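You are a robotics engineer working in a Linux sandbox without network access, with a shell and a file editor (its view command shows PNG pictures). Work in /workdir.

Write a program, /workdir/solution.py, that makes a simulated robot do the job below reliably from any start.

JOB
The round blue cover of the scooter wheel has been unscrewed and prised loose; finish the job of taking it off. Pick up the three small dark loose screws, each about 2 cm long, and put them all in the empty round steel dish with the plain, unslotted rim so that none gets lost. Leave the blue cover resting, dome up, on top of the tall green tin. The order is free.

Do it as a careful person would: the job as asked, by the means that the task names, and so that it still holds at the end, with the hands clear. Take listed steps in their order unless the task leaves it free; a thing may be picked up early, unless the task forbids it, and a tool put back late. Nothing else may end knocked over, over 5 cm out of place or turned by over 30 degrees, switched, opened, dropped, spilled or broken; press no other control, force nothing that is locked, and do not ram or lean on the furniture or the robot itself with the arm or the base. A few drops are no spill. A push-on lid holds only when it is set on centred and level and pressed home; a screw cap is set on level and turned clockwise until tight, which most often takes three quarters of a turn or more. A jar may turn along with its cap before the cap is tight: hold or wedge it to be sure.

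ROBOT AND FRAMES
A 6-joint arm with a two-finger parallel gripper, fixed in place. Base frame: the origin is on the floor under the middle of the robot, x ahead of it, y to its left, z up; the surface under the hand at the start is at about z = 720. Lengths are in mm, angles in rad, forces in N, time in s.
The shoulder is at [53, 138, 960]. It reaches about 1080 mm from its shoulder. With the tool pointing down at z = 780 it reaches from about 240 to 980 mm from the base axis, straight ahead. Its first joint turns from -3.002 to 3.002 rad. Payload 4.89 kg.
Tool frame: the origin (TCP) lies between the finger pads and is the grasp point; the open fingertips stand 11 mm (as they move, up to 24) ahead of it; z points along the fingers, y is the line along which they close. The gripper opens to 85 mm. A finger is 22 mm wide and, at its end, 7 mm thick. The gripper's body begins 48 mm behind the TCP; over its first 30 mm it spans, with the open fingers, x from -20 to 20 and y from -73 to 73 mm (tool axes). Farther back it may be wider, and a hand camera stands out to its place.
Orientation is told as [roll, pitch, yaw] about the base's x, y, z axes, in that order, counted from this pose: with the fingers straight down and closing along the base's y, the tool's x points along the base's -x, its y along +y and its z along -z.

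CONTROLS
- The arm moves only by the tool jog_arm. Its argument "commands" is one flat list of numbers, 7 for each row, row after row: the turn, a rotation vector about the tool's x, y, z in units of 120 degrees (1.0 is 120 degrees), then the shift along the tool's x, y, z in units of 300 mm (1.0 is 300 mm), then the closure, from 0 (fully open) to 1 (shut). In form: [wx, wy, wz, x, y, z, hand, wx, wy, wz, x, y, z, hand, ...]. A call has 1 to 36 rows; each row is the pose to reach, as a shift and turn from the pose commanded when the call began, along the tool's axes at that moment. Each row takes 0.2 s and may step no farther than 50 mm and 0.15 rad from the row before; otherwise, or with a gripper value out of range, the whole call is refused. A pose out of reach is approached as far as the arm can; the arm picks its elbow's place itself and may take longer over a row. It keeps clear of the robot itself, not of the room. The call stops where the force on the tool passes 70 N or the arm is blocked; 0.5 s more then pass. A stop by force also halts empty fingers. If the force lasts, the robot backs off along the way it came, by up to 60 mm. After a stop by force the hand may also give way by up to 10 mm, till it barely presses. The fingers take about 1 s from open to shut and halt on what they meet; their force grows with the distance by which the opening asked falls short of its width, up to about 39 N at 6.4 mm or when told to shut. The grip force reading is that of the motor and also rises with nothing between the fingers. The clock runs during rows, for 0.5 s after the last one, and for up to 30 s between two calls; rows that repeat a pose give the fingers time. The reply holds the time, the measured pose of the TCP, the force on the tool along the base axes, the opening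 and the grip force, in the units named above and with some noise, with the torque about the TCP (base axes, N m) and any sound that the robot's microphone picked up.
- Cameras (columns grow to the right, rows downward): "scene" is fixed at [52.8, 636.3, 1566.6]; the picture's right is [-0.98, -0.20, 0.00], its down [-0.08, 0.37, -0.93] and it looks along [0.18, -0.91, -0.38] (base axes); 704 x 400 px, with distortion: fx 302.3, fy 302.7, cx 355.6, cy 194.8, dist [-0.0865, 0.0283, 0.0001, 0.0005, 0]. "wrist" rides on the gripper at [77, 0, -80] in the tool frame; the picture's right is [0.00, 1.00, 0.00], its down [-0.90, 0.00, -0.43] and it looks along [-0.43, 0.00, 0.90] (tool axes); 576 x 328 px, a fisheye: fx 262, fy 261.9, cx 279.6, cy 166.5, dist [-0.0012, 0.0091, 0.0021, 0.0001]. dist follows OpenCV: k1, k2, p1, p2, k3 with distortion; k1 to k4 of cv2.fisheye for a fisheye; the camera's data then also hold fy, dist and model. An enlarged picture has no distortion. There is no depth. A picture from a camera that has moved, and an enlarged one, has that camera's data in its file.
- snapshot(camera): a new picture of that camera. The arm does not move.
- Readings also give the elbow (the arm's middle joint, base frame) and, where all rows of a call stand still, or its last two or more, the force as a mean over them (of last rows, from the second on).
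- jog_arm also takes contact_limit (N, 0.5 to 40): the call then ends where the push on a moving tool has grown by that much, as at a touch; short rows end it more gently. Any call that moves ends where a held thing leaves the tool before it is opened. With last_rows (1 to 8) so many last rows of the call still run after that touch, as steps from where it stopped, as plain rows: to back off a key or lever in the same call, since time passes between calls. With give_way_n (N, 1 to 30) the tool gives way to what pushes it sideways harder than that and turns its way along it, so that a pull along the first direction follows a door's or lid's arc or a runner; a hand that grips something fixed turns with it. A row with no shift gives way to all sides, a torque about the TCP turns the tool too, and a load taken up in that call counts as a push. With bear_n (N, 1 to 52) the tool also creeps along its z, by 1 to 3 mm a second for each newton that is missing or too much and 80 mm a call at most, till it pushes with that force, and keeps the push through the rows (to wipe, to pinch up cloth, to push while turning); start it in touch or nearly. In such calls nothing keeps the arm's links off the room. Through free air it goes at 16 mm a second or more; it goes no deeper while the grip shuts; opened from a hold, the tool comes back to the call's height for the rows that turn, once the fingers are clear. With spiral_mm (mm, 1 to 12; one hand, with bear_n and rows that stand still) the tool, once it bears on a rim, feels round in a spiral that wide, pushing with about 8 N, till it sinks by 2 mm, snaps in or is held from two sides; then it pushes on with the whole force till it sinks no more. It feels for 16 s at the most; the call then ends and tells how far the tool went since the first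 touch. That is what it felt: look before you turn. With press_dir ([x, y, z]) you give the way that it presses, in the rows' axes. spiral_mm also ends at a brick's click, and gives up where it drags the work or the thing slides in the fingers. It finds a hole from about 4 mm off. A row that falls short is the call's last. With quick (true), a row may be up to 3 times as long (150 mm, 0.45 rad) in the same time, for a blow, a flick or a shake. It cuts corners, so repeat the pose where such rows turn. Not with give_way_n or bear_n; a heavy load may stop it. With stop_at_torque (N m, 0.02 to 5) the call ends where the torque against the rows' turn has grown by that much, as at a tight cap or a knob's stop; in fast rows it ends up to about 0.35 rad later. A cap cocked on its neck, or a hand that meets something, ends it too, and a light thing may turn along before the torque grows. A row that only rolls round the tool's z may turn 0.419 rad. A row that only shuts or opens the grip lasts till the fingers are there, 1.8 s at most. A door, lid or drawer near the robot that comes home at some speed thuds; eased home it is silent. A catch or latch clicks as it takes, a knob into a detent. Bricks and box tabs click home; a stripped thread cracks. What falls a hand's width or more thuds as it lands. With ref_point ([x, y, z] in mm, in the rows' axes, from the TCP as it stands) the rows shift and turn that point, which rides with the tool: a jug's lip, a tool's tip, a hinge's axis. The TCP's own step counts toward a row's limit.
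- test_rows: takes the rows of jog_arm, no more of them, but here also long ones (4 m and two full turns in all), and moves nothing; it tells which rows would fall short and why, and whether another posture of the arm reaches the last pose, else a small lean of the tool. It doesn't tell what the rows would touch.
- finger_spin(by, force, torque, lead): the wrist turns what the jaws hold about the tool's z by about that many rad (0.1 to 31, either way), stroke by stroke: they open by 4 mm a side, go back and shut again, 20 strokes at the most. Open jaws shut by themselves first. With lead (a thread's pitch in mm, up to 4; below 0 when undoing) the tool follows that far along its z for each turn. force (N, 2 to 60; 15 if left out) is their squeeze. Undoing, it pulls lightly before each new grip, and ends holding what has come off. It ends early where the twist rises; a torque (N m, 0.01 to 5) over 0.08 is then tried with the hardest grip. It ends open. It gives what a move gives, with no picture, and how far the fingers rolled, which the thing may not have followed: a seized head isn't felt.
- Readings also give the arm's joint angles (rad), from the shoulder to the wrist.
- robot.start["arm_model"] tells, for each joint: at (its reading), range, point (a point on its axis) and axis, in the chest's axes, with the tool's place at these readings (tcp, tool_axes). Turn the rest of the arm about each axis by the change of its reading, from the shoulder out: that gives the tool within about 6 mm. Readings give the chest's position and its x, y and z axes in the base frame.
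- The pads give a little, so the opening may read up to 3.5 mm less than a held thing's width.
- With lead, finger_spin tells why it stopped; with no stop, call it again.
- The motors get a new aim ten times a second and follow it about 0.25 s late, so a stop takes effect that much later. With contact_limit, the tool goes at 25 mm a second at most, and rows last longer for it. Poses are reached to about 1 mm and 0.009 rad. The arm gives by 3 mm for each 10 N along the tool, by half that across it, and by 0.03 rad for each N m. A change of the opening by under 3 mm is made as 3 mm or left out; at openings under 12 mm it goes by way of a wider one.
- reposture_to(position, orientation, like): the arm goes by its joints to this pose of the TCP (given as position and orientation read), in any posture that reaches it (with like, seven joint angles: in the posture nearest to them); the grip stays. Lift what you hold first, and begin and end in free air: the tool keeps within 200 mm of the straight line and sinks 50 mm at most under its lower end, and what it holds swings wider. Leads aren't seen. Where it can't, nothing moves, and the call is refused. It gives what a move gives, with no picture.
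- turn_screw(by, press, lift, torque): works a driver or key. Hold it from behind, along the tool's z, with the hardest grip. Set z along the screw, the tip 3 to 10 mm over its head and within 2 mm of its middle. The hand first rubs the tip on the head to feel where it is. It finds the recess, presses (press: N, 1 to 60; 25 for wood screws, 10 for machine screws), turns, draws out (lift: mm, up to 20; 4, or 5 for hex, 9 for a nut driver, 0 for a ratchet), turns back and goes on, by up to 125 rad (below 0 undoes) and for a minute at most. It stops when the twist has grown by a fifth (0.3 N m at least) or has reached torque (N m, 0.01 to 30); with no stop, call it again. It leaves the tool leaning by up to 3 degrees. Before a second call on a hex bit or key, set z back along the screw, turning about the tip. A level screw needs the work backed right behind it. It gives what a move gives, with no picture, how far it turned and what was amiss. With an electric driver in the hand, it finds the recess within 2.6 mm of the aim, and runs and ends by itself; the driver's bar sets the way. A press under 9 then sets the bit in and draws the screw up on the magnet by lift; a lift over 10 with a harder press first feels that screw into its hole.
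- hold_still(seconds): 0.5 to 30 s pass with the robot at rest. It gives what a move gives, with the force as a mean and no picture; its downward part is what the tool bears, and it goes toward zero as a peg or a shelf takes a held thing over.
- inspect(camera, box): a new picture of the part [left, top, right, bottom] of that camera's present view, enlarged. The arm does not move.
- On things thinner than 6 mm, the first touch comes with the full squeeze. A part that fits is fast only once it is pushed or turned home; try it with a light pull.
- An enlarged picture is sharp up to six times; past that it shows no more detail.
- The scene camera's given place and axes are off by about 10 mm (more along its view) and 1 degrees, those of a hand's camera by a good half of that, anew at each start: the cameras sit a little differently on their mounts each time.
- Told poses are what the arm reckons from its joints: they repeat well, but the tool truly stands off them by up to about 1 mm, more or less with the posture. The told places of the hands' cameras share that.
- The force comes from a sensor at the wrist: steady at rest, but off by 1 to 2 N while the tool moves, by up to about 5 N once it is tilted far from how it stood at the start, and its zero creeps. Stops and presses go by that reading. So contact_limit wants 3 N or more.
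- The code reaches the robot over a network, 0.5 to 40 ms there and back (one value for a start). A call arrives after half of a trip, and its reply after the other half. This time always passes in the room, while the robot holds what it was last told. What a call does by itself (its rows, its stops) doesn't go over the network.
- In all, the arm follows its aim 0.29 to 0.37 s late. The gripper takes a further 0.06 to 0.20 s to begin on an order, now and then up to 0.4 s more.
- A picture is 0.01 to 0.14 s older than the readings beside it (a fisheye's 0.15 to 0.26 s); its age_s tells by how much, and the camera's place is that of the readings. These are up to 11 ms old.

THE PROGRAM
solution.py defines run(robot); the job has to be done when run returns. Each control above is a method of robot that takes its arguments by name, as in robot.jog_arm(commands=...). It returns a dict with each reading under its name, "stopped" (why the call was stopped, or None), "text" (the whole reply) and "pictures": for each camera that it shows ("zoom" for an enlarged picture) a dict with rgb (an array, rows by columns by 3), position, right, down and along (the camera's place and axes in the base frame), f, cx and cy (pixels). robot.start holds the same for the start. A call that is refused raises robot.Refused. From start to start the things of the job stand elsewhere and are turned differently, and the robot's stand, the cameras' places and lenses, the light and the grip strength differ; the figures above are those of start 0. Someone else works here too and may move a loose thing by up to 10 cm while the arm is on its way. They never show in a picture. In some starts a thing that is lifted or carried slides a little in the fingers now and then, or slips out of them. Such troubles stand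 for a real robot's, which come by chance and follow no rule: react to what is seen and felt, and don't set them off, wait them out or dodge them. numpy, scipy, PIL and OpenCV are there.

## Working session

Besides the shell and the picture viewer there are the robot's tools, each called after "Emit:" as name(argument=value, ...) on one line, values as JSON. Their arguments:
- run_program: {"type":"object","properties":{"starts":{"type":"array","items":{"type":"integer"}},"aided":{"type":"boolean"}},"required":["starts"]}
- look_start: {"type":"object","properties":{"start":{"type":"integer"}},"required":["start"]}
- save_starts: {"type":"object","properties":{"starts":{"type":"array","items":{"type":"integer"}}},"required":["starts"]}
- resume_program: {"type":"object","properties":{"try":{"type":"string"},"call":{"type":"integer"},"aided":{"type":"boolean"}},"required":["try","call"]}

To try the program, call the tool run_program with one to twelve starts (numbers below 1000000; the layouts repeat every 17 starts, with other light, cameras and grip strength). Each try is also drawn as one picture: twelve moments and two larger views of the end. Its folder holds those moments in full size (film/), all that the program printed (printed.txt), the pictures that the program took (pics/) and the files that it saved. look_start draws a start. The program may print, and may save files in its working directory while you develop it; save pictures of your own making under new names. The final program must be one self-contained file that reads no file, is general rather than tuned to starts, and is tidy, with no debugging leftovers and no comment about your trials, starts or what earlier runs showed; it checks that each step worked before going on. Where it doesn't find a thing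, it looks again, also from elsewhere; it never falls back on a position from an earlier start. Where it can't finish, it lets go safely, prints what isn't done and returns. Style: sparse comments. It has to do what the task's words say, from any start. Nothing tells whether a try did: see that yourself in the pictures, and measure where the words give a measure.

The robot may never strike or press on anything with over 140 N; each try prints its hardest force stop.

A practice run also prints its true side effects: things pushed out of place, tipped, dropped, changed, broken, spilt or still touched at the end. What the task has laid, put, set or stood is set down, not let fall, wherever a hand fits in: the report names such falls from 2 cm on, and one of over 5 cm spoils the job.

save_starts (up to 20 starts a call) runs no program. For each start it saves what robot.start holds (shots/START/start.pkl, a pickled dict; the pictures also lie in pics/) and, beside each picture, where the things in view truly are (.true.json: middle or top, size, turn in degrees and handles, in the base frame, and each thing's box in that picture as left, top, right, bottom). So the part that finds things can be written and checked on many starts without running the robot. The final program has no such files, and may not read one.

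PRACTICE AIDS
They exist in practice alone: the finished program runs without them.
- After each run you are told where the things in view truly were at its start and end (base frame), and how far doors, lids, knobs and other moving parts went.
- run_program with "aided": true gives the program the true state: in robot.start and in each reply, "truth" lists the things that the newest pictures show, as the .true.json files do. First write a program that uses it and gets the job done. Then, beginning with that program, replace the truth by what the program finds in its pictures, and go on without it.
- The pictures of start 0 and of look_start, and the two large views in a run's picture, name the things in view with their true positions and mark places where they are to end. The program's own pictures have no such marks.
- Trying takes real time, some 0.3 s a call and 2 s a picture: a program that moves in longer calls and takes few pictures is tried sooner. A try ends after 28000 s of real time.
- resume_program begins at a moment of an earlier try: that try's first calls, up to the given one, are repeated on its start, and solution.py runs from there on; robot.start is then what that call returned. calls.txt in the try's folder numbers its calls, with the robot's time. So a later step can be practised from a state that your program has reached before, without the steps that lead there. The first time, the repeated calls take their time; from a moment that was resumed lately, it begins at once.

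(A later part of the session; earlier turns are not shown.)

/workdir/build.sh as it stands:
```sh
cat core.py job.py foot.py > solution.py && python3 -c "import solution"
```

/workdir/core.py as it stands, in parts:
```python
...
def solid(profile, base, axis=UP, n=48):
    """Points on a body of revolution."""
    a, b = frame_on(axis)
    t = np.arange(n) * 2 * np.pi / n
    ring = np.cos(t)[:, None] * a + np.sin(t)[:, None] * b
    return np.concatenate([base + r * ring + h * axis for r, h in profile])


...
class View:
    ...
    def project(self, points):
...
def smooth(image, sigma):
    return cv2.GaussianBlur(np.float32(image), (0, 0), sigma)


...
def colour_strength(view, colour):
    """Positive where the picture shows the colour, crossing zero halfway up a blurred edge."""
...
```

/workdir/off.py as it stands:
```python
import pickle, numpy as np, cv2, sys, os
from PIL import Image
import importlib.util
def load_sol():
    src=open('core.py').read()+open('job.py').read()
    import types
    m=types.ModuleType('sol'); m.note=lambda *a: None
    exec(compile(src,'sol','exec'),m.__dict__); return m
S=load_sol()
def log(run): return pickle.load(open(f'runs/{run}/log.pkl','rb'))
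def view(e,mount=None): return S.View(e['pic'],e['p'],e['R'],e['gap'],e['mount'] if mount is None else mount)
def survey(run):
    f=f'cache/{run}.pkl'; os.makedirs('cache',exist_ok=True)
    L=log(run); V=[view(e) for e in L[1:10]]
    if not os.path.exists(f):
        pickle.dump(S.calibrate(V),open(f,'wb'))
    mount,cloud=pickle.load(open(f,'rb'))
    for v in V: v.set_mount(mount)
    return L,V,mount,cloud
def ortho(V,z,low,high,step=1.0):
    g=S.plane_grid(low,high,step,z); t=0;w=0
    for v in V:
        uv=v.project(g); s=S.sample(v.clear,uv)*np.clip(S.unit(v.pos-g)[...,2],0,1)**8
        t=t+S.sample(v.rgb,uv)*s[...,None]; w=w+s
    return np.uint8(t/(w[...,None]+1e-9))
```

View /workdir/runs/054_start880010/film.png

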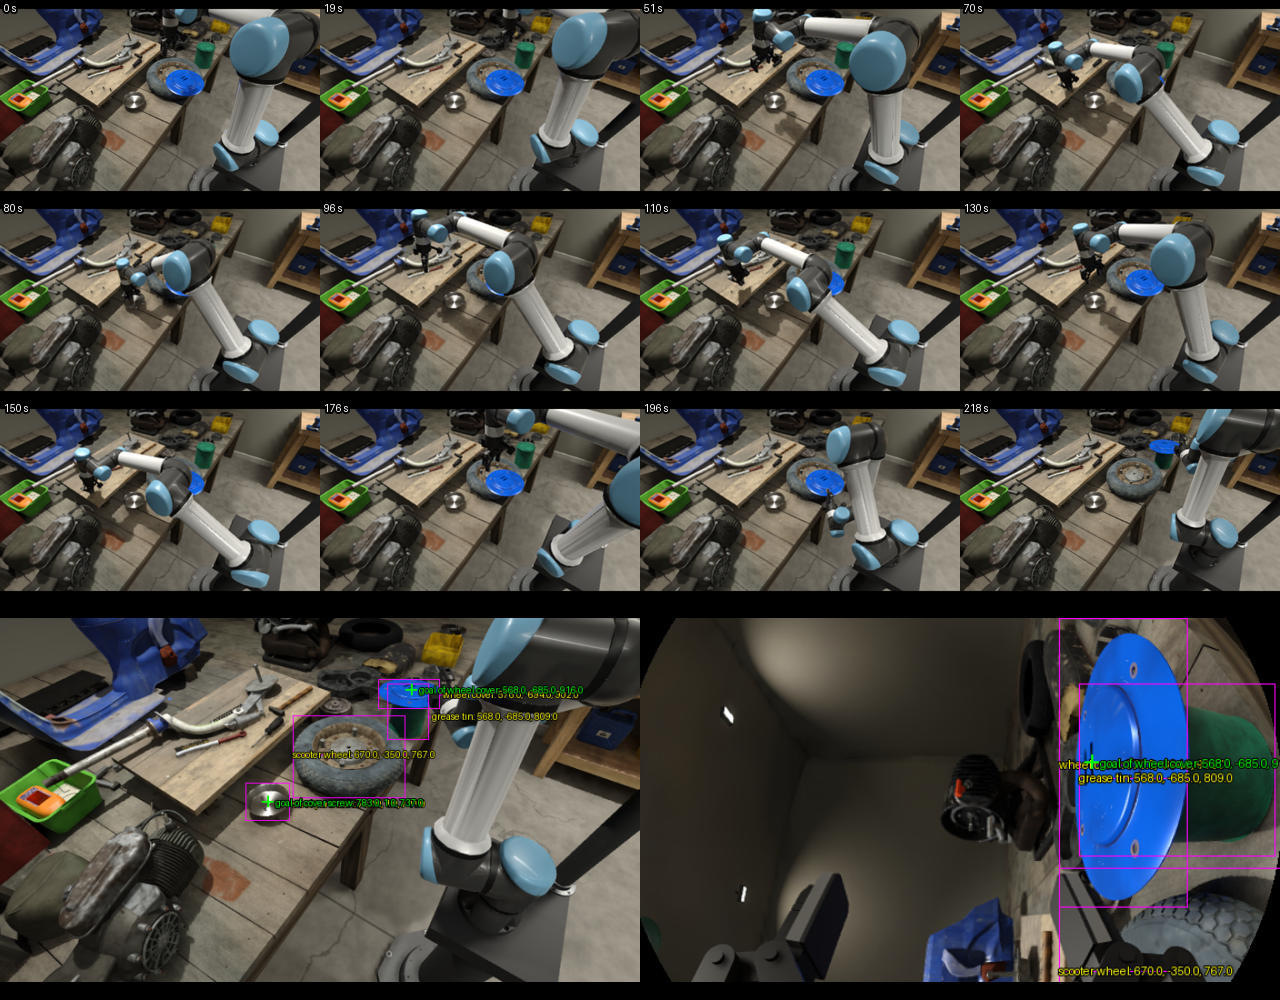

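Emit:
run_program(starts=[912313,912314,912315,912316,912317,912318,912319,912320,912321,912322,912323,912324])

```text
start 912313: the program ran to its end; ended at 222 s after 117 calls; force stops 0; side effects: none; picture: runs/055_start912313/film.png
truly, at the start (base frame, mm): steel parts dish middle [793.0, 65.0, 741.0], turned 161.0 degrees; wheel cover middle [550.0, -290.0, 824.0], turned -90.0 degrees; grease tin middle [554.0, -713.0, 809.0], turned -9.0 degrees; spark plug middle [841.0, 301.0, 926.0], turned -90.0 degrees
truly, at the end (base frame, mm): cover screw middle [769.0, 46.0, 744.0], turned 14.0 degrees; steel parts dish middle [793.0, 65.0, 741.0], turned 161.0 degrees; cover screw middle [783.0, 93.0, 744.0], turned -129.0 degrees; cover screw middle [822.0, 66.0, 744.0], turned 175.0 degrees; wheel cover middle [554.0, -714.0, 901.0], turned -90.0 degrees; grease tin middle [554.0, -713.0, 809.0], turned -9.0 degrees; scooter wheel middle [670.0, -350.0, 767.0], turned -90.0 degrees
Done: the screws are in the dish and the cover rests on the tin.

start 912314: the program ran to its end; ended at 255 s after 133 calls; force stops 0; side effects: none; picture: runs/055_start912314/film.png
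truly, at the start (base frame, mm): steel parts dish middle [710.0, -62.0, 741.0], turned -7.0 degrees; wheel cover middle [450.0, -340.0, 824.0], turned -90.0 degrees; grease tin middle [498.0, -768.0, 809.0], turned 177.0 degrees; scooter wheel middle [570.0, -400.0, 767.0], turned -90.0 degrees; screwdriver middle [824.0, -235.0, 865.0], turned 6.0 degrees
truly, at the end (base frame, mm): cover screw middle [699.0, -33.0, 744.0], turned 7.0 degrees; steel parts dish middle [710.0, -62.0, 741.0], turned -7.0 degrees; cover screw middle [707.0, -76.0, 739.0], turned -81.0 degrees; cover screw middle [741.0, -61.0, 744.0], turned 72.0 degrees; wheel cover middle [497.0, -768.0, 901.0], turned -87.0 degrees; grease tin middle [498.0, -768.0, 809.0], turned 177.0 degrees; scooter wheel middle [570.0, -400.0, 767.0], turned -90.0 degrees
truly, parts that move: wheel axle turns from 0 (shut) to 360 (open) degrees: 0 at the start, 0 to 0 on the way, 0 at the end
Done: the screws are in the dish and the cover rests on the tin.

start 912315: the program ran to its end; ended at 214 s after 115 calls; force stops 0; side effects: none; picture: runs/055_start912315/film.png
truly, at the start (base frame, mm): steel parts dish middle [621.0, -19.0, 741.0], turned 167.0 degrees; wheel cover middle [550.0, -340.0, 824.0], turned -90.0 degrees; grease tin middle [578.0, -764.0, 809.0], turned -160.0 degrees; scooter wheel middle [670.0, -400.0, 767.0], turned -90.0 degrees
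truly, at the end (base frame, mm): cover screw middle [612.0, 10.0, 744.0], turned -42.0 degrees; steel parts dish middle [621.0, -19.0, 741.0], turned 167.0 degrees; cover screw middle [572.0, -17.0, 739.0], turned -87.0 degrees; cover screw middle [650.0, -18.0, 744.0], turned -128.0 degrees; wheel cover middle [578.0, -764.0, 901.0], turned -90.0 degrees; grease tin middle [578.0, -764.0, 809.0], turned -160.0 degrees; scooter wheel middle [670.0, -400.0, 767.0], turned -90.0 degrees
Done: the screws are in the dish and the cover rests on the tin.

start 912316: the program ran to its end; ended at 216 s after 116 calls; force stops 0; side effects: none; picture: runs/055_start912316/film.png
truly, at the start (base frame, mm): steel parts dish middle [737.0, 51.0, 741.0], turned -180.0 degrees; cover screw middle [854.0, 145.0, 860.0], turned -171.0 degrees; cover screw middle [911.0, 78.0, 860.0], turned 29.0 degrees; wheel cover middle [500.0, -240.0, 824.0], turned -90.0 degrees; grease tin middle [521.0, -637.0, 809.0], turned 37.0 degrees; spark plug middle [791.0, 351.0, 926.0], turned -90.0 degrees
truly, at the end (base frame, mm): cover screw middle [766.0, 50.0, 744.0], turned 10.0 degrees; steel parts dish middle [737.0, 51.0, 741.0], turned -180.0 degrees; cover screw middle [712.0, 33.0, 744.0], turned -178.0 degrees; cover screw middle [726.0, 78.0, 744.0], turned 28.0 degrees; wheel cover middle [521.0, -638.0, 901.0], turned -90.0 degrees; grease tin middle [521.0, -637.0, 809.0], turned 37.0 degrees; scooter wheel middle [620.0, -300.0, 767.0], turned -90.0 degrees
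Done: the screws are in the dish and the cover rests on the tin.

start 912317: the program ran to its end; ended at 253 s after 135 calls; force stops 0; side effects: none; picture: runs/055_start912317/film.png
truly, at the start (base frame, mm): steel parts dish middle [740.0, 63.0, 741.0], turned 117.0 degrees; wheel cover middle [500.0, -290.0, 824.0], turned -90.0 degrees; grease tin middle [513.0, -722.0, 809.0], turned 12.0 degrees; scooter wheel middle [620.0, -350.0, 767.0], turned -90.0 degrees; screwdriver middle [874.0, -185.0, 865.0], turned 6.0 degrees
truly, at the end (base frame, mm): cover screw middle [770.0, 62.0, 744.0], turned 102.0 degrees; steel parts dish middle [740.0, 63.0, 741.0], turned 117.0 degrees; cover screw middle [737.0, 48.0, 739.0], turned -121.0 degrees; cover screw middle [732.0, 91.0, 744.0], turned -89.0 degrees; wheel cover middle [513.0, -723.0, 901.0], turned -90.0 degrees; grease tin middle [513.0, -722.0, 809.0], turned 12.0 degrees; scooter wheel middle [620.0, -350.0, 767.0], turned -90.0 degrees
truly, parts that move: wheel axle turns from 0 (shut) to 360 (open) degrees: 0 at the start, 0 to 0 on the way, 0 at the end
Done: the screws are in the dish and the cover rests on the tin.

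start 912318: the program ran to its end; ended at 225 s after 117 calls; force stops 0; side effects: none; picture: runs/055_start912318/film.png
truly, at the start (base frame, mm): cover screw middle [906.0, 175.0, 860.0], turned -95.0 degrees; steel parts dish middle [707.0, 115.0, 741.0], turned -71.0 degrees; cover screw middle [907.0, 145.0, 860.0], turned 43.0 degrees; cover screw middle [871.0, 128.0, 860.0], turned 147.0 degrees; wheel cover middle [500.0, -240.0, 824.0], turned -90.0 degrees; grease tin middle [528.0, -648.0, 809.0], turned 0.0 degrees; scooter wheel middle [620.0, -300.0, 767.0], turned -90.0 degrees
truly, at the end (base frame, mm): cover screw middle [695.0, 143.0, 744.0], turned -153.0 degrees; steel parts dish middle [707.0, 115.0, 741.0], turned -71.0 degrees; cover screw middle [682.0, 95.0, 744.0], turned 44.0 degrees; cover screw middle [737.0, 115.0, 744.0], turned 148.0 degrees; wheel cover middle [531.0, -659.0, 903.0], turned -88.0 degrees; grease tin middle [528.0, -648.0, 809.0], turned 0.0 degrees; scooter wheel middle [620.0, -300.0, 767.0], turned -90.0 degrees
Done: the screws are in the dish and the cover rests on the tin.

start 912319: the program ran to its end; ended at 221 s after 116 calls; force stops 0; side effects: none; picture: runs/055_start912319/film.png
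truly, at the start (base frame, mm): steel parts dish middle [709.0, 11.0, 741.0], turned -4.0 degrees; wheel cover middle [550.0, -340.0, 824.0], turned -90.0 degrees; grease tin middle [556.0, -733.0, 809.0], turned -88.0 degrees
truly, at the end (base frame, mm): cover screw middle [698.0, 39.0, 744.0], turned -35.0 degrees; steel parts dish middle [709.0, 11.0, 741.0], turned -4.0 degrees; cover screw middle [685.0, -8.0, 744.0], turned 137.0 degrees; cover screw middle [740.0, 10.0, 744.0], turned -136.0 degrees; wheel cover middle [556.0, -733.0, 901.0], turned -90.0 degrees; grease tin middle [556.0, -733.0, 809.0], turned -88.0 degrees; scooter wheel middle [670.0, -400.0, 767.0], turned -90.0 degrees
Done: the screws are in the dish and the cover rests on the tin.

start 912320: the program ran to its end; ended at 220 s after 117 calls; force stops 0; side effects: none; picture: runs/055_start912320/film.png
truly, at the start (base frame, mm): steel parts dish middle [555.0, 118.0, 741.0], turned 126.0 degrees; cover screw middle [844.0, 237.0, 860.0], turned 170.0 degrees; wheel cover middle [500.0, -240.0, 824.0], turned -90.0 degrees; grease tin middle [516.0, -649.0, 809.0], turned -91.0 degrees; screwdriver middle [874.0, -135.0, 865.0], turned 6.0 degrees; scooter wheel middle [620.0, -300.0, 767.0], turned -90.0 degrees
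truly, at the end (base frame, mm): cover screw middle [586.0, 119.0, 744.0], turned -92.0 degrees; steel parts dish middle [555.0, 118.0, 741.0], turned 126.0 degrees; cover screw middle [531.0, 102.0, 744.0], turned 178.0 degrees; cover screw middle [544.0, 148.0, 744.0], turned -169.0 degrees; wheel cover middle [516.0, -650.0, 901.0], turned -90.0 degrees; grease tin middle [516.0, -649.0, 809.0], turned -91.0 degrees; scooter wheel middle [620.0, -300.0, 767.0], turned -90.0 degrees
Done: the screws are in the dish and the cover rests on the tin.

start 912321: the program ran to its end; ended at 218 s after 116 calls; force stops 0; side effects: none; picture: runs/055_start912321/film.png
truly, at the start (base frame, mm): cover screw middle [940.0, 137.0, 860.0], turned 62.0 degrees; steel parts dish middle [646.0, -2.0, 741.0], turned -94.0 degrees; cover screw middle [855.0, 46.0, 860.0], turned 11.0 degrees; cover screw middle [868.0, -19.0, 860.0], turned 65.0 degrees; wheel cover middle [500.0, -290.0, 824.0], turned -90.0 degrees; grease tin middle [509.0, -691.0, 809.0], turned 89.0 degrees; scooter wheel middle [620.0, -350.0, 767.0], turned -90.0 degrees
truly, at the end (base frame, mm): cover screw middle [621.0, -19.0, 744.0], turned 53.0 degrees; steel parts dish middle [646.0, -2.0, 741.0], turned -94.0 degrees; cover screw middle [636.0, 27.0, 744.0], turned 12.0 degrees; cover screw middle [675.0, -3.0, 744.0], turned 67.0 degrees; wheel cover middle [507.0, -696.0, 902.0], turned -90.0 degrees; grease tin middle [509.0, -691.0, 809.0], turned 89.0 degrees; scooter wheel middle [620.0, -350.0, 767.0], turned -90.0 degrees
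Done: the screws are in the dish and the cover rests on the tin.

start 912322: the program ran to its end; ended at 352 s after 182 calls; force stops 0; side effects: none; picture: runs/055_start912322/film.png
truly, at the start (base frame, mm): cover screw middle [908.0, -9.0, 860.0], turned 138.0 degrees; steel parts dish middle [649.0, -28.0, 741.0], turned -17.0 degrees; cover screw middle [897.0, 60.0, 860.0], turned -153.0 degrees; cover screw middle [838.0, 124.0, 860.0], turned -54.0 degrees; wheel cover middle [500.0, -290.0, 824.0], turned -90.0 degrees; grease tin middle [510.0, -752.0, 809.0], turned -175.0 degrees; scooter wheel middle [620.0, -350.0, 767.0], turned -90.0 degrees
truly, at the end (base frame, mm): cover screw middle [691.0, -28.0, 744.0], turned 133.0 degrees; steel parts dish middle [649.0, -28.0, 741.0], turned -17.0 degrees; cover screw middle [657.0, 0.0, 744.0], turned -160.0 degrees; cover screw middle [621.0, -28.0, 739.0], turned -59.0 degrees; wheel cover middle [519.0, -766.0, 903.0], turned -92.0 degrees; grease tin middle [510.0, -752.0, 809.0], turned -175.0 degrees; scooter wheel middle [620.0, -350.0, 767.0], turned -90.0 degrees
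Done: the screws are in the dish and the cover rests on the tin.

start 912323: the program ran to its end; ended at 223 s after 115 calls; force stops 0; side effects: none; picture: runs/055_start912323/film.png
truly, at the start (base frame, mm): steel parts dish middle [569.0, 51.0, 741.0], turned 177.0 degrees; cover screw middle [900.0, 47.0, 860.0], turned 107.0 degrees; cover screw middle [859.0, 134.0, 860.0], turned -165.0 degrees; wheel cover middle [500.0, -290.0, 824.0], turned -90.0 degrees; grease tin middle [511.0, -729.0, 809.0], turned 96.0 degrees; screwdriver middle [874.0, -185.0, 865.0], turned 6.0 degrees
truly, at the end (base frame, mm): cover screw middle [544.0, 34.0, 744.0], turned 179.0 degrees; steel parts dish middle [569.0, 51.0, 741.0], turned 177.0 degrees; cover screw middle [559.0, 79.0, 744.0], turned 110.0 degrees; cover screw middle [600.0, 52.0, 744.0], turned -168.0 degrees; wheel cover middle [511.0, -729.0, 901.0], turned -90.0 degrees; grease tin middle [511.0, -729.0, 809.0], turned 96.0 degrees; scooter wheel middle [620.0, -350.0, 767.0], turned -90.0 degrees
Done: the screws are in the dish and the cover rests on the tin.

start 912324: the program ran to its end; ended at 211 s after 116 calls; force stops 0; side effects: none; picture: runs/055_start912324/film.png
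truly, at the start (base frame, mm): cover screw middle [849.0, 143.0, 860.0], turned 157.0 degrees; steel parts dish middle [578.0, -19.0, 741.0], turned 87.0 degrees; cover screw middle [915.0, 138.0, 860.0], turned 74.0 degrees; cover screw middle [906.0, -40.0, 860.0], turned -39.0 degrees; wheel cover middle [500.0, -290.0, 824.0], turned -90.0 degrees; grease tin middle [549.0, -753.0, 809.0], turned -1.0 degrees; spark plug middle [791.0, 301.0, 926.0], turned -90.0 degrees; old engine middle [836.0, 494.0, 852.0], turned -90.0 degrees
truly, at the end (base frame, mm): cover screw middle [553.0, -38.0, 744.0], turned 139.0 degrees; steel parts dish middle [578.0, -19.0, 741.0], turned 87.0 degrees; cover screw middle [566.0, 9.0, 744.0], turned 66.0 degrees; cover screw middle [607.0, -19.0, 744.0], turned -40.0 degrees; wheel cover middle [550.0, -758.0, 901.0], turned -91.0 degrees; grease tin middle [549.0, -753.0, 809.0], turned -1.0 degrees; scooter wheel middle [620.0, -350.0, 767.0], turned -90.0 degrees
truly, parts that move: wheel axle turns from 0 (shut) to 360 (open) degrees: 0 at the start, 0 to 0 on the way, 0 at the end
Done: the screws are in the dish and the cover rests on the tin.
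```

```bash
cd /workdir && cat pseq.py; python3 pseq.py 054; python3 pseq.py 055; cat mpics.py
```

```text
import sys,glob,json,numpy as np
for d in sorted(glob.glob(f'runs/{sys.argv[1]}_*')):
    out=[]
    for f in sorted(glob.glob(d+'/pics/*.json')):
        if 'scene' in f or 'true' in f: continue
        j=json.load(open(f)); p=np.array(j['position']); a=np.array(j['along']); n=f.split('/')[-1][:3]
        if 'zoom' in f:
            c='H' if (p[0]>700 and 960<p[2]<1035) else ('h' if p[2]<930 else ('d' if out and out[-1] in 'Dd' else 'c'))
        else:
            c='r' if p[2]<930 and a[2]<-0.7 else ('D' if 1030<p[2]<1100 and a[2]<-0.9 else '.')
        out.append(c)
    print(d.split('start')[1],''.join(out))
880001 ..........ccHrDdddHccHrDd...ccHrDd.....
880002 ..........ccHrDdddHrDdddHrDd.....
880003 ..........ccHccHrDdddHrDd...ccHrDd.....
880004 ..........ccHDdddHrDdddHrDd.....
880005 ..........ccHrDdddHrDdddHDddd...cchrDd.....
880006 ..........ccHrDdddHrDdddHrDd.....
880007 ..........ccHrDdddHrDdddHrDd.....
880008 ..........ccHDdddHrDdddHrDd.....
880009 ..........ccHrDdddHrDdddHrDd.....
880010 ..........ccHrDdddHrDdddHrDd.....
880011 ..........ccHrDdddHrDdddHrDd.....
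880012 ..........ccHccHrDdddHrDd...ccHrDd.....
912313 ..........ccHrDdddHrDdddHrDd.....
912314 ..........ccHrDdddHccHrDd...ccHrDd.....
912315 ..........ccHrDdddHrDdddHrDd.....
912316 ..........ccHrDdddHrDdddHrDd.....
912317 ..........ccHrDdddHccHrDd...ccHrDd.....
912318 ..........ccHrDdddHrDdddHrDd.....
912319 ..........ccHrDdddHrDdddHrDd.....
912320 ..........ccHrDdddHrDdddHrDd.....
912321 ..........ccHrDdddHrDdddHrDd.....
912322 ..........ccHrDdddHccHrDd...ccHrDd....................
912323 ..........ccHrDdddHrDdddHrDd.....
912324 ..........ccHrDdddHrDdddHrDd.....
import sys,glob,json,numpy as np,cv2
run,out,cols,h,a,b=sys.argv[1],sys.argv[2],*map(int,sys.argv[3:7])
kind=sys.argv[7] if len(sys.argv)>7 else ''
fs=[f for f in sorted(glob.glob(f'runs/{run}/pics/*.png')) if 'scene' not in f and kind in f and a<=int(f.split('/')[-1].split('_')[0])<=b]
ims=[]
for f in fs:
    im=cv2.imread(f); im=cv2.resize(im,(int(im.shape[1]*h/im.shape[0]),h),interpolation=cv2.INTER_CUBIC)
    cv2.putText(im,f.split('/')[-1][:-4],(4,16),0,0.5,(0,0,255),2); ims.append(im)
w=max(i.shape[1] for i in ims); rows=(len(ims)+cols-1)//cols
M=np.zeros((rows*h,cols*w,3),np.uint8)
for k,im in enumerate(ims): M[k//cols*h:k//cols*h+h,k%cols*w:k%cols*w+im.shape[1]]=im
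cv2.imwrite(out,M); print(len(ims))
```

View /workdir/runs/055_start912322/film.png

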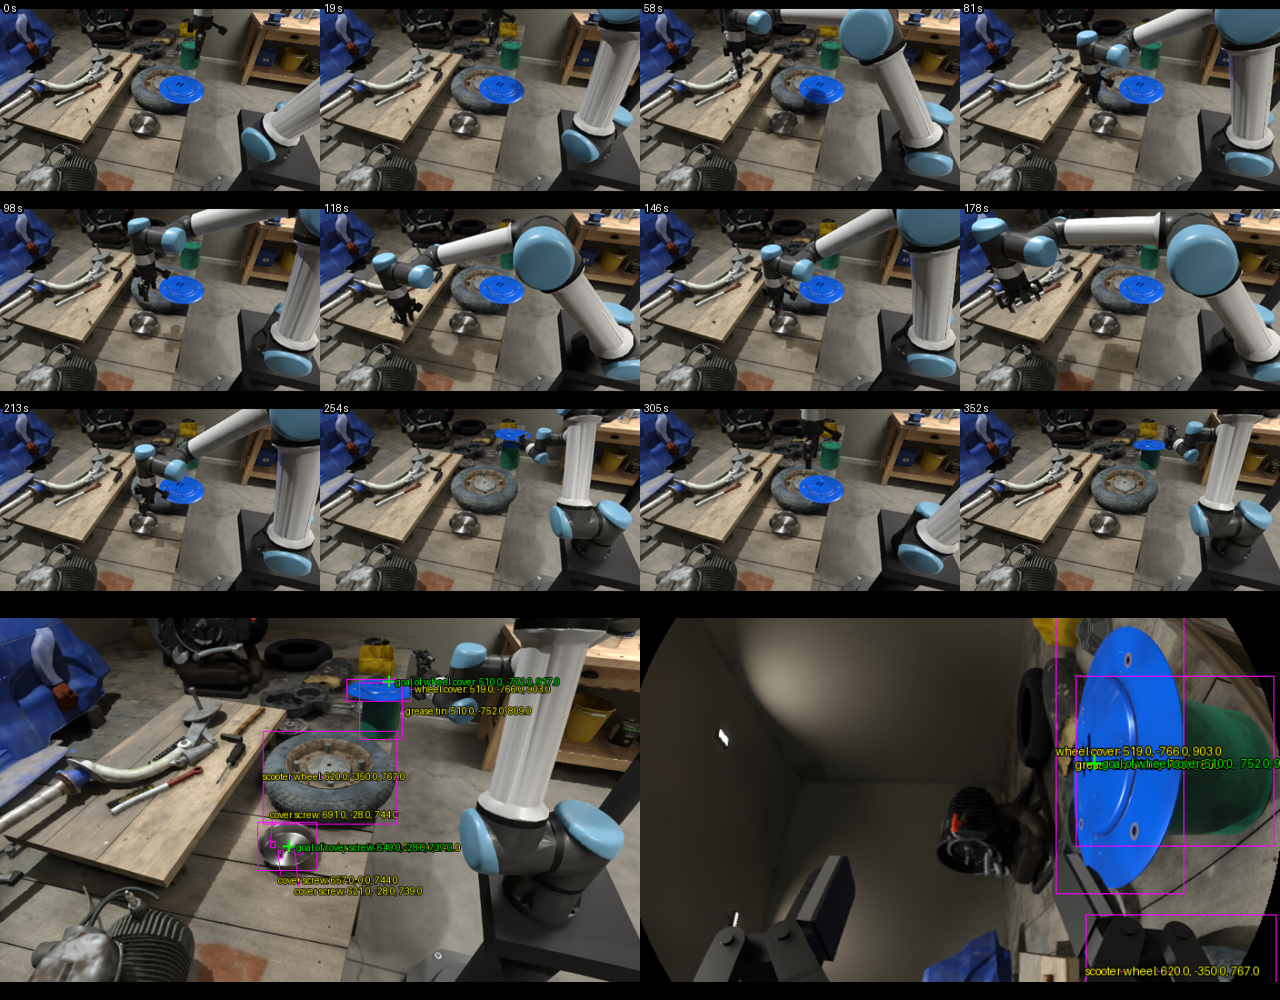

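```bash
cd /workdir && ls runs/055_start912322/pics | grep png | tail -24 | tr '\n' ' '; python3 mpics.py 055_start912322 v/m.png 4 200 112 190 wrist; sed -n 115,185p runs/055_start912322/calls.txt | tr '\n' ';' | cut -c1-2200
```

```text
115_zoom.png 124_wrist.png 132_wrist.png 134_zoom.png 140_wrist.png 142_wrist.png 151_wrist.png 153_wrist.png 156_wrist.png 158_wrist.png 160_wrist.png 162_wrist.png 171_wrist.png 173_wrist.png 178_wrist.png 180_wrist.png 182_wrist.png 188_wrist.png 190_wrist.png 199_wrist.png 201_wrist.png 203_wrist.png 212_wrist.png 214_wrist.png 17
115 229.2 s snapshot;116 230.9 s jog_arm;117 231.0 s snapshot;118 231.8 s test_rows;119 233.7 s jog_arm;120 235.4 s jog_arm;121 238.3 s jog_arm;122 241.6 s jog_arm;123 244.1 s jog_arm;124 248.9 s jog_arm;125 248.9 s snapshot;126 251.7 s jog_arm;127 251.8 s snapshot;128 254.5 s jog_arm;129 254.5 s snapshot;130 257.3 s jog_arm;131 257.3 s snapshot;132 260.8 s jog_arm;133 260.8 s snapshot;134 263.4 s jog_arm;135 263.4 s snapshot;136 271.5 s jog_arm;137 273.4 s jog_arm;138 275.7 s jog_arm;139 278.0 s jog_arm;140 279.8 s jog_arm;141 281.7 s jog_arm;142 283.0 s jog_arm;143 283.0 s snapshot;144 284.7 s jog_arm;145 284.8 s snapshot;146 286.8 s jog_arm;147 291.9 s reposture_to;148 295.5 s jog_arm;149 295.5 s snapshot;150 297.7 s jog_arm;151 297.7 s snapshot;152 300.1 s jog_arm;153 300.1 s snapshot;154 304.7 s jog_arm;155 310.4 s reposture_to;156 311.3 s jog_arm;157 312.6 s jog_arm;158 312.6 s snapshot;159 314.4 s jog_arm;160 314.4 s snapshot;161 315.0 s test_rows;162 316.7 s jog_arm;163 318.4 s jog_arm;164 321.3 s jog_arm;165 324.6 s jog_arm;166 326.9 s jog_arm;167 331.8 s jog_arm;168 331.8 s snapshot;169 334.6 s jog_arm;170 334.6 s snapshot;171 337.3 s jog_arm;172 337.4 s snapshot;173 339.6 s jog_arm;174 341.3 s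 jog_arm;175 343.5 s jog_arm;176 345.8 s jog_arm;177 347.6 s jog_arm;178 349.3 s jog_arm;179 350.6 s jog_arm;180 350.6 s snapshot;181 352.3 s jog_arm;182 352.4 s snapshot;
```

View /workdir/v/m.png

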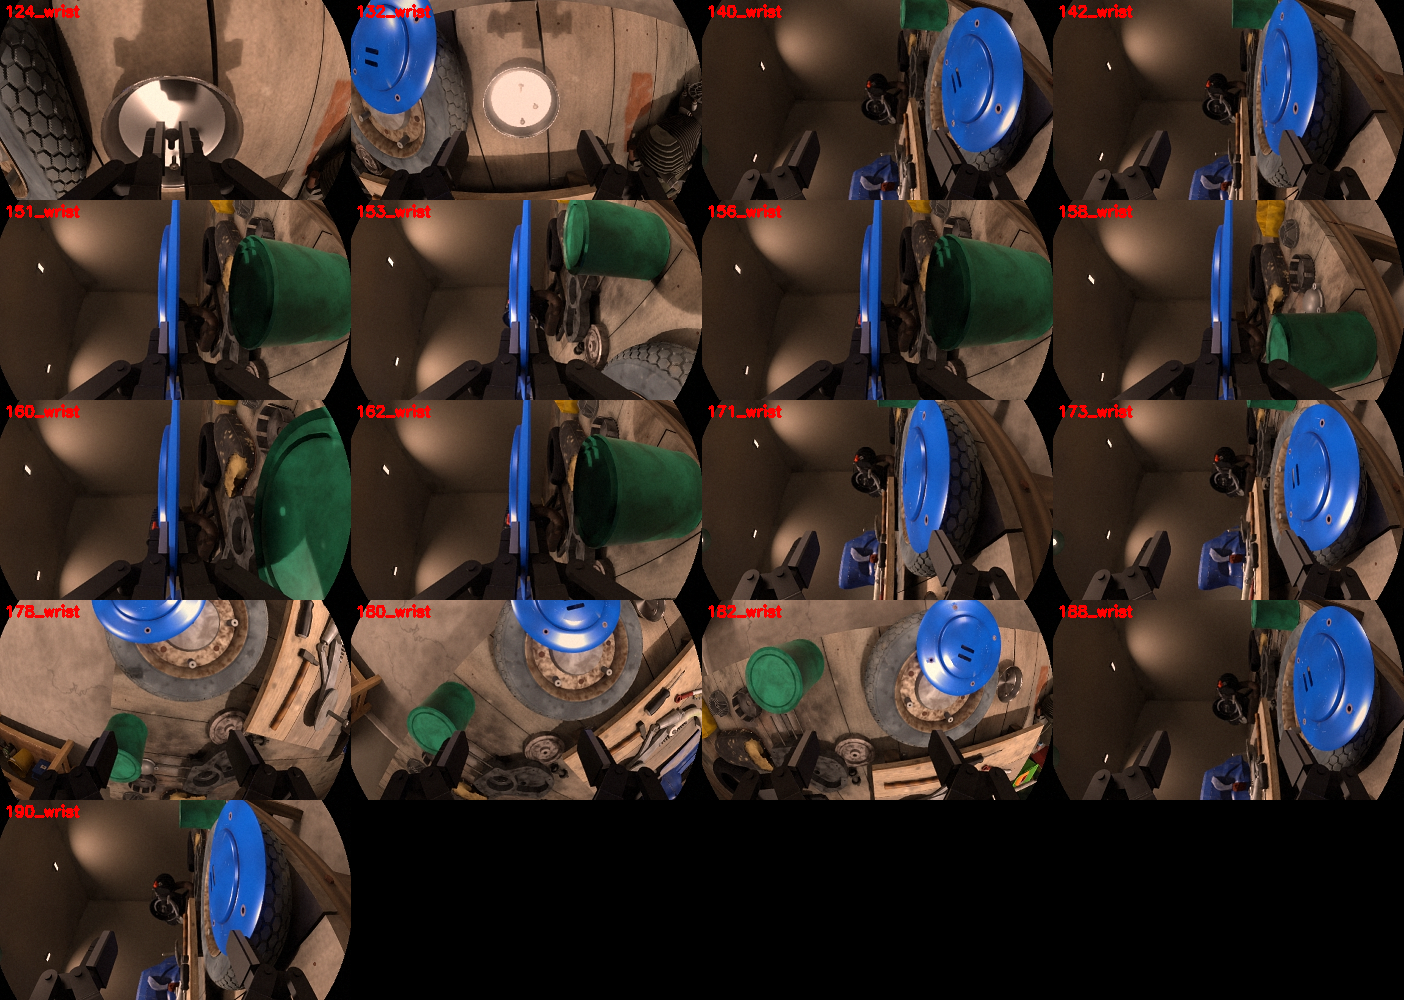

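```bash
cd /workdir && sed -n 352,540p core.py
```

```text
    xy = min(plane_grid(WORK_LOW, WORK_HIGH, 15.0)[..., :2].reshape(-1, 2), key=misfit)
    return np.r_[optimize.minimize(misfit, xy, method='Nelder-Mead').x, table]


class Room:
    """The levels of the bench and of the raised board, and what stands in the way."""

    def __init__(self, views, cloud):
        low = abs(cloud[:, 2] - BENCH_HEIGHT) < 40
        if low.sum() < 30:
            raise Trouble('the bench is not in sight')
        self.table = commonest_level(cloud[low, 2])
        self.wheel = find_wheel(cloud, self.table)
        tops, board = find_surfaces(views, self.wheel)
        self.board = float(board[0, 2])
        self.edge = board[:, 0].min()
        bench = cloud[(abs(cloud[:, 2] - self.table) < 4) & (cloud[:, 0] < self.edge - 40)]
        self.surfaces = {self.table: bench, self.board: board}
        self.front = np.percentile(bench[:, 0], 0.5) - 10

        # Matches by likeness alone count only next to matched features.
        tops = tops[cKDTree(cloud[abs(cloud[:, 2] - self.board) > 30]).query(tops)[0] < 35]
        # What lies beyond the surveyed area counts as tall.
        unseen = plane_grid((WORK_LOW[0], WORK_HIGH[1] - 70), np.add(WORK_HIGH, 250), 20.0, self.table + 280)
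        things = np.vstack([cloud, tops, board, board - 10 * UP, board - 20 * UP, unseen.reshape(-1, 3)])
        self.things = things[(things[:, 2] > self.table + 15) & (things[:, 0] > self.front)]
        self.forget(self.wheel, WHEEL_RADIUS + 25)
        self.tyre = solid(densely(WHEEL, 4.0), self.wheel, n=300)

    def forget(self, centre, radius):
        """Drop the points of a thing that has a model of its own."""
        self.things = self.things[ranges(self.things, centre) > radius]


class Obstacles:
    def __init__(self, *clouds):
        self.tree = cKDTree(np.vstack(clouds))

    def distance(self, centres, radii=0.0):
        return float((self.tree.query(centres, distance_upper_bound=120)[0] - radii).min())

    def clearance(self, poses, gap):
        spheres = hand_spheres(gap)
        return self.distance(np.array([p + spheres[:, :3] @ R.T for p, R in poses]), spheres[:, 3])


# ---------------------------------------------------------------- the dish, the cover and the tin

def find_dish(views, table, low, high, least=0.52):
    """The foot of the round dish with a plain rim and a blank floor, or None."""
    step, pad = 2.0, 90
    v, u = np.mgrid[-42:43, -42:43] * step
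    rho, phi = np.hypot(u, v), np.arctan2(v, u)
    total = weight = 0.0
    for view, (radius, height) in itertools.product(views, DISH):
        grid = plane_grid(np.subtract(low, pad), np.add(high, pad), step, table + height)
        uv = view.project(grid)
        flat = sample(smooth(view.rgb, max(0.5, 0.4 * step * view.f[0] / (view.pos[2] - table))), uv)
        steep = np.float32(np.clip(3 * unit(view.pos - grid)[..., 2] - 2, 0, 1))
        seen = cv2.erode(sample(view.clear, uv), square(5)) * steep
        edges = edge_field(flat, 0.7, 0.03) * seen[..., None]
        ring = np.exp(-0.5 * ((rho - radius) / 1.6) ** 2)
        kernel = ring = ring / ring.sum()
        if (radius, height) == DISH[1]:
            inside = (rho > 15) & (rho < radius - 9)
            kernel = ring - inside / inside.sum()
        for i, wave in enumerate((np.cos, np.sin)):
            total = total + cv2.filter2D(edges[..., i], -1, kernel * wave(2 * phi))
        weight = weight + cv2.filter2D(seen, -1, ring)
    score = total / np.maximum(weight, min(0.3 * weight.max() + 0.7, 2.5))
    best = np.unravel_index(score.argmax(), score.shape)
    note('dish', grid[best][:2], score[best])
    return np.r_[grid[best][:2], table] if score[best] > least else None


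def colour_strength(view, colour):
    """Positive where the picture shows the colour, crossing zero halfway up a blurred edge."""
    r, g, b = cv2.split(smooth(view.rgb, 0.8))
    if colour == 'blue':
        chroma, least = b - (r + 2 * g) / 3, 0.2 * b + 7
    else:
        chroma, least = np.minimum(g - r, 4 * (g - b)) - 2 * np.maximum(r - b, 0), 0.13 * g + 2.5
    return chroma - np.maximum(least, 0.45 * cv2.dilate(chroma, square(5)))


def outlines(view, colour):
    """For each large patch of the colour, the rays along the unhidden part of its outline."""
    free = view.clear.copy()
    if colour == 'green':
        free[ndimage.binary_dilation(colour_strength(view, 'blue') > 0, iterations=3)] = 0
    free = cv2.erode(free, square(5))
    mask = np.uint8(cv2.resize(colour_strength(view, colour), None, fx=3, fy=3) > 0)
    mask = cv2.morphologyEx(cv2.morphologyEx(mask, cv2.MORPH_OPEN, square(5)), cv2.MORPH_CLOSE, square(13))
    found = []
    for contour in cv2.findContours(mask, cv2.RETR_EXTERNAL, cv2.CHAIN_APPROX_NONE)[0]:
        if cv2.contourArea(contour) > 9 * 500:
            uv = (contour[::8, 0] + 0.5) / 3 - 0.5
            uv = uv[free[tuple(np.int32(np.round(uv)).T[::-1])] > 0]
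            if len(uv) > 30:
                found.append((view, view.local_rays(uv) @ view.axes.T))
    return found


def outline_error(view, rays, points):
    """How far (mm) each ray passes outside the convex outline of the points."""
    d = points - view.pos
    along = unit(unit(d).mean(0))
    across = np.column_stack(frame_on(along))
    flat = d @ across / np.maximum(d @ along, 1.0)[:, None]
    hull = flat[cv2.convexHull(np.float32(flat), returnPoints=False)[:, 0]]
    normal = unit((np.roll(hull, -1, 0) - hull) @ [[0, -1], [1, 0]])
    cos = np.maximum(rays @ along, 0.1)
    beyond = (rays @ across / cos[:, None]) @ normal.T - np.sum(normal * hull, 1)
    return max(np.linalg.norm(d.mean(0)), 200.0) * cos * beyond.max(1)


def fit_outlines(patches, model, x, spreads=(20, 5, 1.2), prior=0.01):
    """Parameters that lay the model's silhouette on the patches, starting from x."""
    first = np.array(x, float)

    def errors(step):
        points = model(first + step)
        return np.concatenate([outline_error(*patch, points) for patch in patches] + [step * prior])

    step = np.zeros(len(first))
    for spread in spreads:
        step = optimize.least_squares(errors, step, loss='cauchy', f_scale=spread, max_nfev=25).x
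    return first + step


def find_by_outline(views, colour, model, height, placed, expected):
    """The model's parameters that most of the coloured outlines agree on, or None.

    Fits start from the expected parameters and from placed(point), for each patch's point at the height.
    """
    patches = [patch for view in views for patch in outlines(view, colour)]

    def agreeing(x, tolerance):
        points = model(x)
        return [p for p in patches if np.percentile(abs(outline_error(*p, points)), 35) < tolerance]

    def support(x):
        return sum(np.sum(abs(outline_error(*p, model(x))) < 2.5) for p in agreeing(x, 3.5))

    def refine(x):
        for tolerance in (25, 6):
            x = fit_outlines(agreeing(x, tolerance), model, x)
        return x

    fits = [] if expected is None else [refine(expected)]
    for view, rays in sorted(patches, key=lambda p: -len(p[1]))[:6]:
        ray = unit(rays.mean(0))
        explained = any(np.median(abs(outline_error(view, rays, model(x)))) < 3.5 for x in fits)
        if ray[2] < -0.12 and not explained:
            guess = placed(view.pos + ray * (height - view.pos[2]) / ray[2])
            fits.append(refine(fit_outlines([(view, rays)], model, guess, (20, 5), 0.1)))
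    best = max(fits, key=support, default=None)
    note(colour, best, None if best is None else (support(best), len(agreeing(best, 3.5)), len(views)))
    if best is None or support(best) < 70 or len(agreeing(best, 3.5)) < min(2, len(views)):
        return None
    return best


class Cover:
    """The cover by the middle of its rim and its normal."""

    def __init__(self, centre, normal=UP):
        self.centre, self.normal = np.array(centre, float), unit(normal)
        self.tilt = float(np.arccos(min(self.normal[2], 1.0)))

    def silhouette(self):
        return solid(COVER, self.centre, self.normal)

    def points(self):
        return solid(densely(COVER, 10.0), self.centre, self.normal, 90)

    def pinch(self, heading):
        """The hand's pose that pinches the rim, pointing toward the heading."""
        R = hand_level(heading, self.normal)
        return self.centre - PINCH_RADIUS * np.cross(self.normal, R[:, 0]) + PINCH_HEIGHT * self.normal, R


def find_cover(views, height, expected=None):
    """The cover, looked for at about that height and round an expected middle, or None."""
    def cover(x):
        return Cover(x[:3], np.r_[x[3:], 100.0])

    x = find_by_outline(views, 'blue', lambda x: cover(x).silhouette(), height, lambda point: np.r_[point, 0, 0],
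```

```bash
cd /workdir && sh build.sh
```

```text
(no output)
```

Emit:
run_program(starts=[912322], aided=true)

```text
start 912322: the program ran to its end; ended at 305 s after 163 calls; force stops 0; side effects: none; picture: runs/056_start912322/film.png
truly, at the start (base frame, mm): cover screw middle [908.0, -9.0, 860.0], turned 138.0 degrees; steel parts dish middle [649.0, -28.0, 741.0], turned -17.0 degrees; cover screw middle [897.0, 60.0, 860.0], turned -153.0 degrees; cover screw middle [838.0, 124.0, 860.0], turned -54.0 degrees; wheel cover middle [500.0, -290.0, 824.0], turned -90.0 degrees; grease tin middle [510.0, -752.0, 809.0], turned -175.0 degrees; scooter wheel middle [620.0, -350.0, 767.0], turned -90.0 degrees
truly, at the end (base frame, mm): cover screw middle [680.0, -28.0, 744.0], turned 136.0 degrees; steel parts dish middle [649.0, -28.0, 741.0], turned -17.0 degrees; cover screw middle [624.0, -46.0, 744.0], turned -161.0 degrees; cover screw middle [638.0, 0.0, 744.0], turned -52.0 degrees; wheel cover middle [515.0, -759.0, 902.0], turned -92.0 degrees; grease tin middle [510.0, -752.0, 809.0], turned -175.0 degrees; scooter wheel middle [620.0, -350.0, 767.0], turned -90.0 degrees
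Done: the screws are in the dish and the cover rests on the tin.
```

```bash
cd /workdir && cp final_v4.py solution.py; cut -c1-200 runs/056_start912322/notes.txt; cat runs/055_start912322/pics/151_wrist.json; ls runs/055_start912322/pics | head -30
```

```text
  25.7 #9 room [-0.792 -1.502 0.854 -0.007 -0.007 0.001] 719.41 849.49 [620.1 -349.6 719.4] 479.52 1319
  25.7 #9 dish [650.0 -28.0] 0.95
  25.7 #9 blue [499.9 -290.3 812.1 -3.2 0.9] (597, 5, 9)
  25.7 #9 green [510.6 -754.1] (142, 4, 9)
  25.7 #9 screws 849.49 (([908.3 -9.2], 0.82), ([838.3 124.0], 0.77), ([897.1 59.8], 0.71))
  55.8 #11 confirm [908.3 -9.2 859.5] 0.82 [908.2 -8.7 859.5] S 0.86
  55.8 #11 grasp [908.2 -8.7 878.4] [0.000 0.000 -1.000] [0.010 1.000 0.000] (28.00, 11.00) inf 97.24
  61.7 #12 hover 0.87
  67.4 #12 closed [908.2 -8.5 859.5] 0.00 0.86 [-0.166 -0.150 0.409] 11.70
  69.3 #12 release [679.7 -28.1 763.4] [0.000 0.000 -1.000] 21.06
  75.3 #13 dish [650.0 -28.0] 0.83
  78.8 #13 set down True [0.452 0.008 -0.434] 11.70
  86.1 #14 dish [648.0 -28.0] 0.89
  87.6 #15 screws 733.41 (([681.1 -28.0], 0.83))
  87.6 #15 stored 1 1
  95.9 #17 confirm [838.3 124.0 859.5] 0.77 [838.3 124.3 859.5] S 0.91
  95.9 #17 grasp [838.3 124.3 878.4] [0.000 0.000 -1.000] [0.049 0.999 0.000] (27.99, 11.00) inf 3.67
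 102.8 #18 hover 0.92
 108.4 #18 closed [838.1 124.7 859.5] 0.00 0.91 [-0.416 -0.150 0.309] 11.70
 110.3 #18 release [638.3 0.3 763.3] [0.000 0.000 -1.000] 15.17
 116.3 #19 dish [648.0 -28.0] 0.53
 119.8 #19 set down True [-0.480 0.152 0.272] 11.70
 126.9 #20 dish [648.0 -28.0] 0.89
 128.3 #21 screws 733.41 (([680.8 -27.8], 0.83), ([638.5 1.0], 0.80))
 128.3 #21 stored 2 2
 136.3 #23 confirm [897.1 59.8 859.5] 0.71 [896.9 60.0 859.5] S 0.89
 136.3 #23 grasp [896.9 60.0 878.4] [0.000 0.000 -1.000] [-0.067 0.998 0.000] (27.97, 11.00) inf 97.24
 142.7 #24 hover 0.90
 148.1 #24 closed [896.9 60.2 859.5] 0.00 0.89 [0.184 -0.550 0.009] 11.70
 150.0 #24 release [623.8 -46.1 763.0] [0.000 0.000 -1.000] 15.82
 154.9 #25 dish [648.0 -28.0] 0.55
 158.3 #25 set down True [-0.623 -0.082 0.562] 11.70
 165.4 #26 dish [648.0 -28.0] 0.89
 166.9 #27 screws 733.41 (([680.8 -28.2], 0.83), ([638.5 0.7], 0.80), ([623.9 -45.9], 0.76))
 166.9 #27 stored 3 3
 166.9 #27 result [-10.7 463.8 92.6] -78.35 0.03
 166.9 #27 headings ((6.70, -1.00), (5.85, -1.05), (4.56, -1.10), (4.49, -0.95))
 181.2 #29 blue [500.3 -290.8 812.5 -2.3 1.8] (301, 2, 2)
 181.2 #29 headings ((6.31, -1.00), (5.35, -1.05), (4.17, -0.95), (4.10, -1.10))
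 191.7 #29 at rim -1.00 [-0.460 -0.075 0.076]
 194.2 #29 pinched 4.30
 200.3 #30 held [510.3 -754.0 983.9] [-0.004 0.027 1.000] 4.30
 200.3 #30 green [513.5 -755.1] (0, 0, 1)
 203.1 #31 held [510.7 -624.8 980.4] [0.002 -0.001 1.000] 4.30
 203.1 #31 green [511.3 -754.9] (90, 1, 1)
 205.8 #32 held [512.5 -754.7 980.5] [-0.003 0.001 1.000] 4.30
 205.8 #32 green [523.0 -768.6] (0, 0, 1)
 208.7 #33 held [400.6 -814.7 980.1] [0.002 -0.005 1.000] 4.30
 208.7 #33 green [512.6 -751.2] (63, 1, 1)
 212.2 #34 held [601.1 -845.0 980.8] [0.004 0.006 1.000] 4.30
 212.2 #34 green [509.1 -751.0] (112, 1, 1)
 214.9 #35 held [509.3 -751.2 979.9] [-0.001 -0.004 1.000] 4.30
 214.9 #35 green [514.8 -756.5] (0, 0, 1)
 236.9 #37 blue [503.7 -293.7 812.9 -2.1 1.6] (309, 2, 2)
 236.9 #37 green [511.3 -764.5] (35, 1, 2)
 252.4 #40 green [510.0 -753.3] (182, 4, 3)
 252.4 #40 result [-6.3 459.5 93.5] -77.51 0.03
 252.4 #40 headings ((3.77, -1.00), (2.41, -1.05), (1.62, -0.95), (1.10, -1.10))
 266.6 #42 blue [503.5 -293.9 812.8 -1.9 1.7] (309, 2, 2)
 266.6 #42 headings ((3.83, -1.00), (2.50, -1.05), (1.63, -0.95), (1.18, -1.10))
 277.2 #42 at rim -1.00 [0.303 -0.386 0.416]
 279.7 #42 pinched 4.30
 284.5 #43 held [508.7 -751.1 990.4] [-0.014 0.036 0.999] 4.30
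 284.5 #43 green [511.6 -753.8] (67, 1, 1)
 287.5 #44 held [510.4 -623.5 979.5] [0.004 -0.009 1.000] 4.30
 287.5 #44 green [511.5 -754.3] (90, 1, 1)
 290.3 #45 held [510.6 -754.3 979.8] [0.006 0.004 1.000] 4.30
 290.3 #45 green [511.6 -752.6] (73, 1, 1)
 294.2 #45 short [451.0 -659.2 892.7] [451.1 -659.1 898.4] stopped in row 6: the force on the tool changed by as much as was asked; th [0.400 -1.200 -2.500]
 294.2 #45 seated [511.3 -753.6 896.0] 4.30
 305.3 #47 blue [515.0 -759.1 891.5 3.0 -6.0] (338, 2, 2)
 305.3 #47 green [512.2 -753.4] (112, 2, 2)
 305.3 #47 result [2.8 -5.6 172.1] 1.10 0.07
 305.3 #47 cpu 47.19
{"position": [341.1, -631.9, 982.7], "right": [0.0459, -0.0648, -0.9968], "down": [0.5273, 0.8492, -0.031], "along": [0.8484, -0.5242, 0.0732], "f": 262.0, "cx": 279.6, "cy": 166.5, "fy": 261.9, "dist": [-0.0012, 0.0091, 0.0021, 0.0001], "model": "fisheye", "age_s": 0.237}000_scene.json
000_scene.png
000_wrist.json
000_wrist.png
003_wrist.json
003_wrist.png
006_wrist.json
006_wrist.png
008_wrist.json
008_wrist.png
011_wrist.json
011_wrist.png
013_wrist.json
013_wrist.png
016_wrist.json
016_wrist.png
018_wrist.json
018_wrist.png
020_wrist.json
020_wrist.png
023_wrist.json
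023_wrist.png
027_zoom.json
027_zoom.png
030_zoom.json
030_zoom.png
034_zoom.json
034_zoom.png
043_wrist.json
043_wrist.png
```

```bash
cd /workdir && cat > t46.py <<'EOF'
from off import *
L=log('056_start912322')
ims=[]
for k in (30,31,32,33,43,45):
    v=view(L[k]); st=S.colour_strength(v,'green')
    im=np.uint8(np.clip((v.rgb/255.)**0.6*255,0,255)); im=cv2.resize(im,None,fx=2,fy=2)
    m=cv2.resize(np.uint8(st>0),None,fx=2,fy=2)
    cv2.drawContours(im,cv2.findContours(m,cv2.RETR_LIST,cv2.CHAIN_APPROX_NONE)[0],-1,(255,255,0),1)
    P=S.solid(S.TIN,np.array([510,-752,720.]))
    for p in v.project(P): cv2.circle(im,tuple(np.int32(p*2+.5).tolist()),1,(255,0,0),-1)
    ims.append(im[:,576:])
Image.fromarray(np.vstack([np.hstack(ims[:3]),np.hstack(ims[3:])])).resize((1400,1063)).save('v/m.png')
v=view(L[30]); 
for x in range(385,570,15): print(x,[tuple(np.int32(S.smooth(v.rgb,1.5)[y,x]).tolist()) for y in (90,150,200,230)])
EOF
python3 t46.py
```

```text
385 [(3, 4, 2), (7, 13, 7), (8, 13, 8), (6, 8, 4)]
400 [(17, 44, 27), (6, 12, 7), (7, 11, 6), (7, 15, 8)]
415 [(13, 31, 19), (6, 13, 7), (5, 13, 7), (5, 14, 7)]
430 [(15, 44, 26), (7, 22, 12), (2, 6, 2), (13, 25, 16)]
445 [(33, 58, 36), (14, 37, 22), (15, 30, 18), (24, 36, 23)]
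460 [(35, 63, 39), (23, 46, 27), (17, 29, 17), (25, 34, 23)]
475 [(41, 77, 49), (22, 44, 26), (17, 27, 16), (27, 36, 23)]
490 [(43, 74, 47), (25, 54, 32), (20, 31, 18), (28, 37, 24)]
505 [(48, 79, 52), (29, 59, 37), (20, 31, 18), (35, 56, 35)]
520 [(55, 91, 60), (28, 60, 37), (20, 33, 19), (37, 50, 33)]
535 [(62, 88, 60), (30, 62, 38), (23, 39, 22), (41, 67, 44)]
550 [(70, 72, 50), (30, 62, 38), (23, 40, 23), (40, 70, 46)]
565 [(103, 76, 57), (30, 68, 41), (26, 49, 30), (89, 70, 55)]
```

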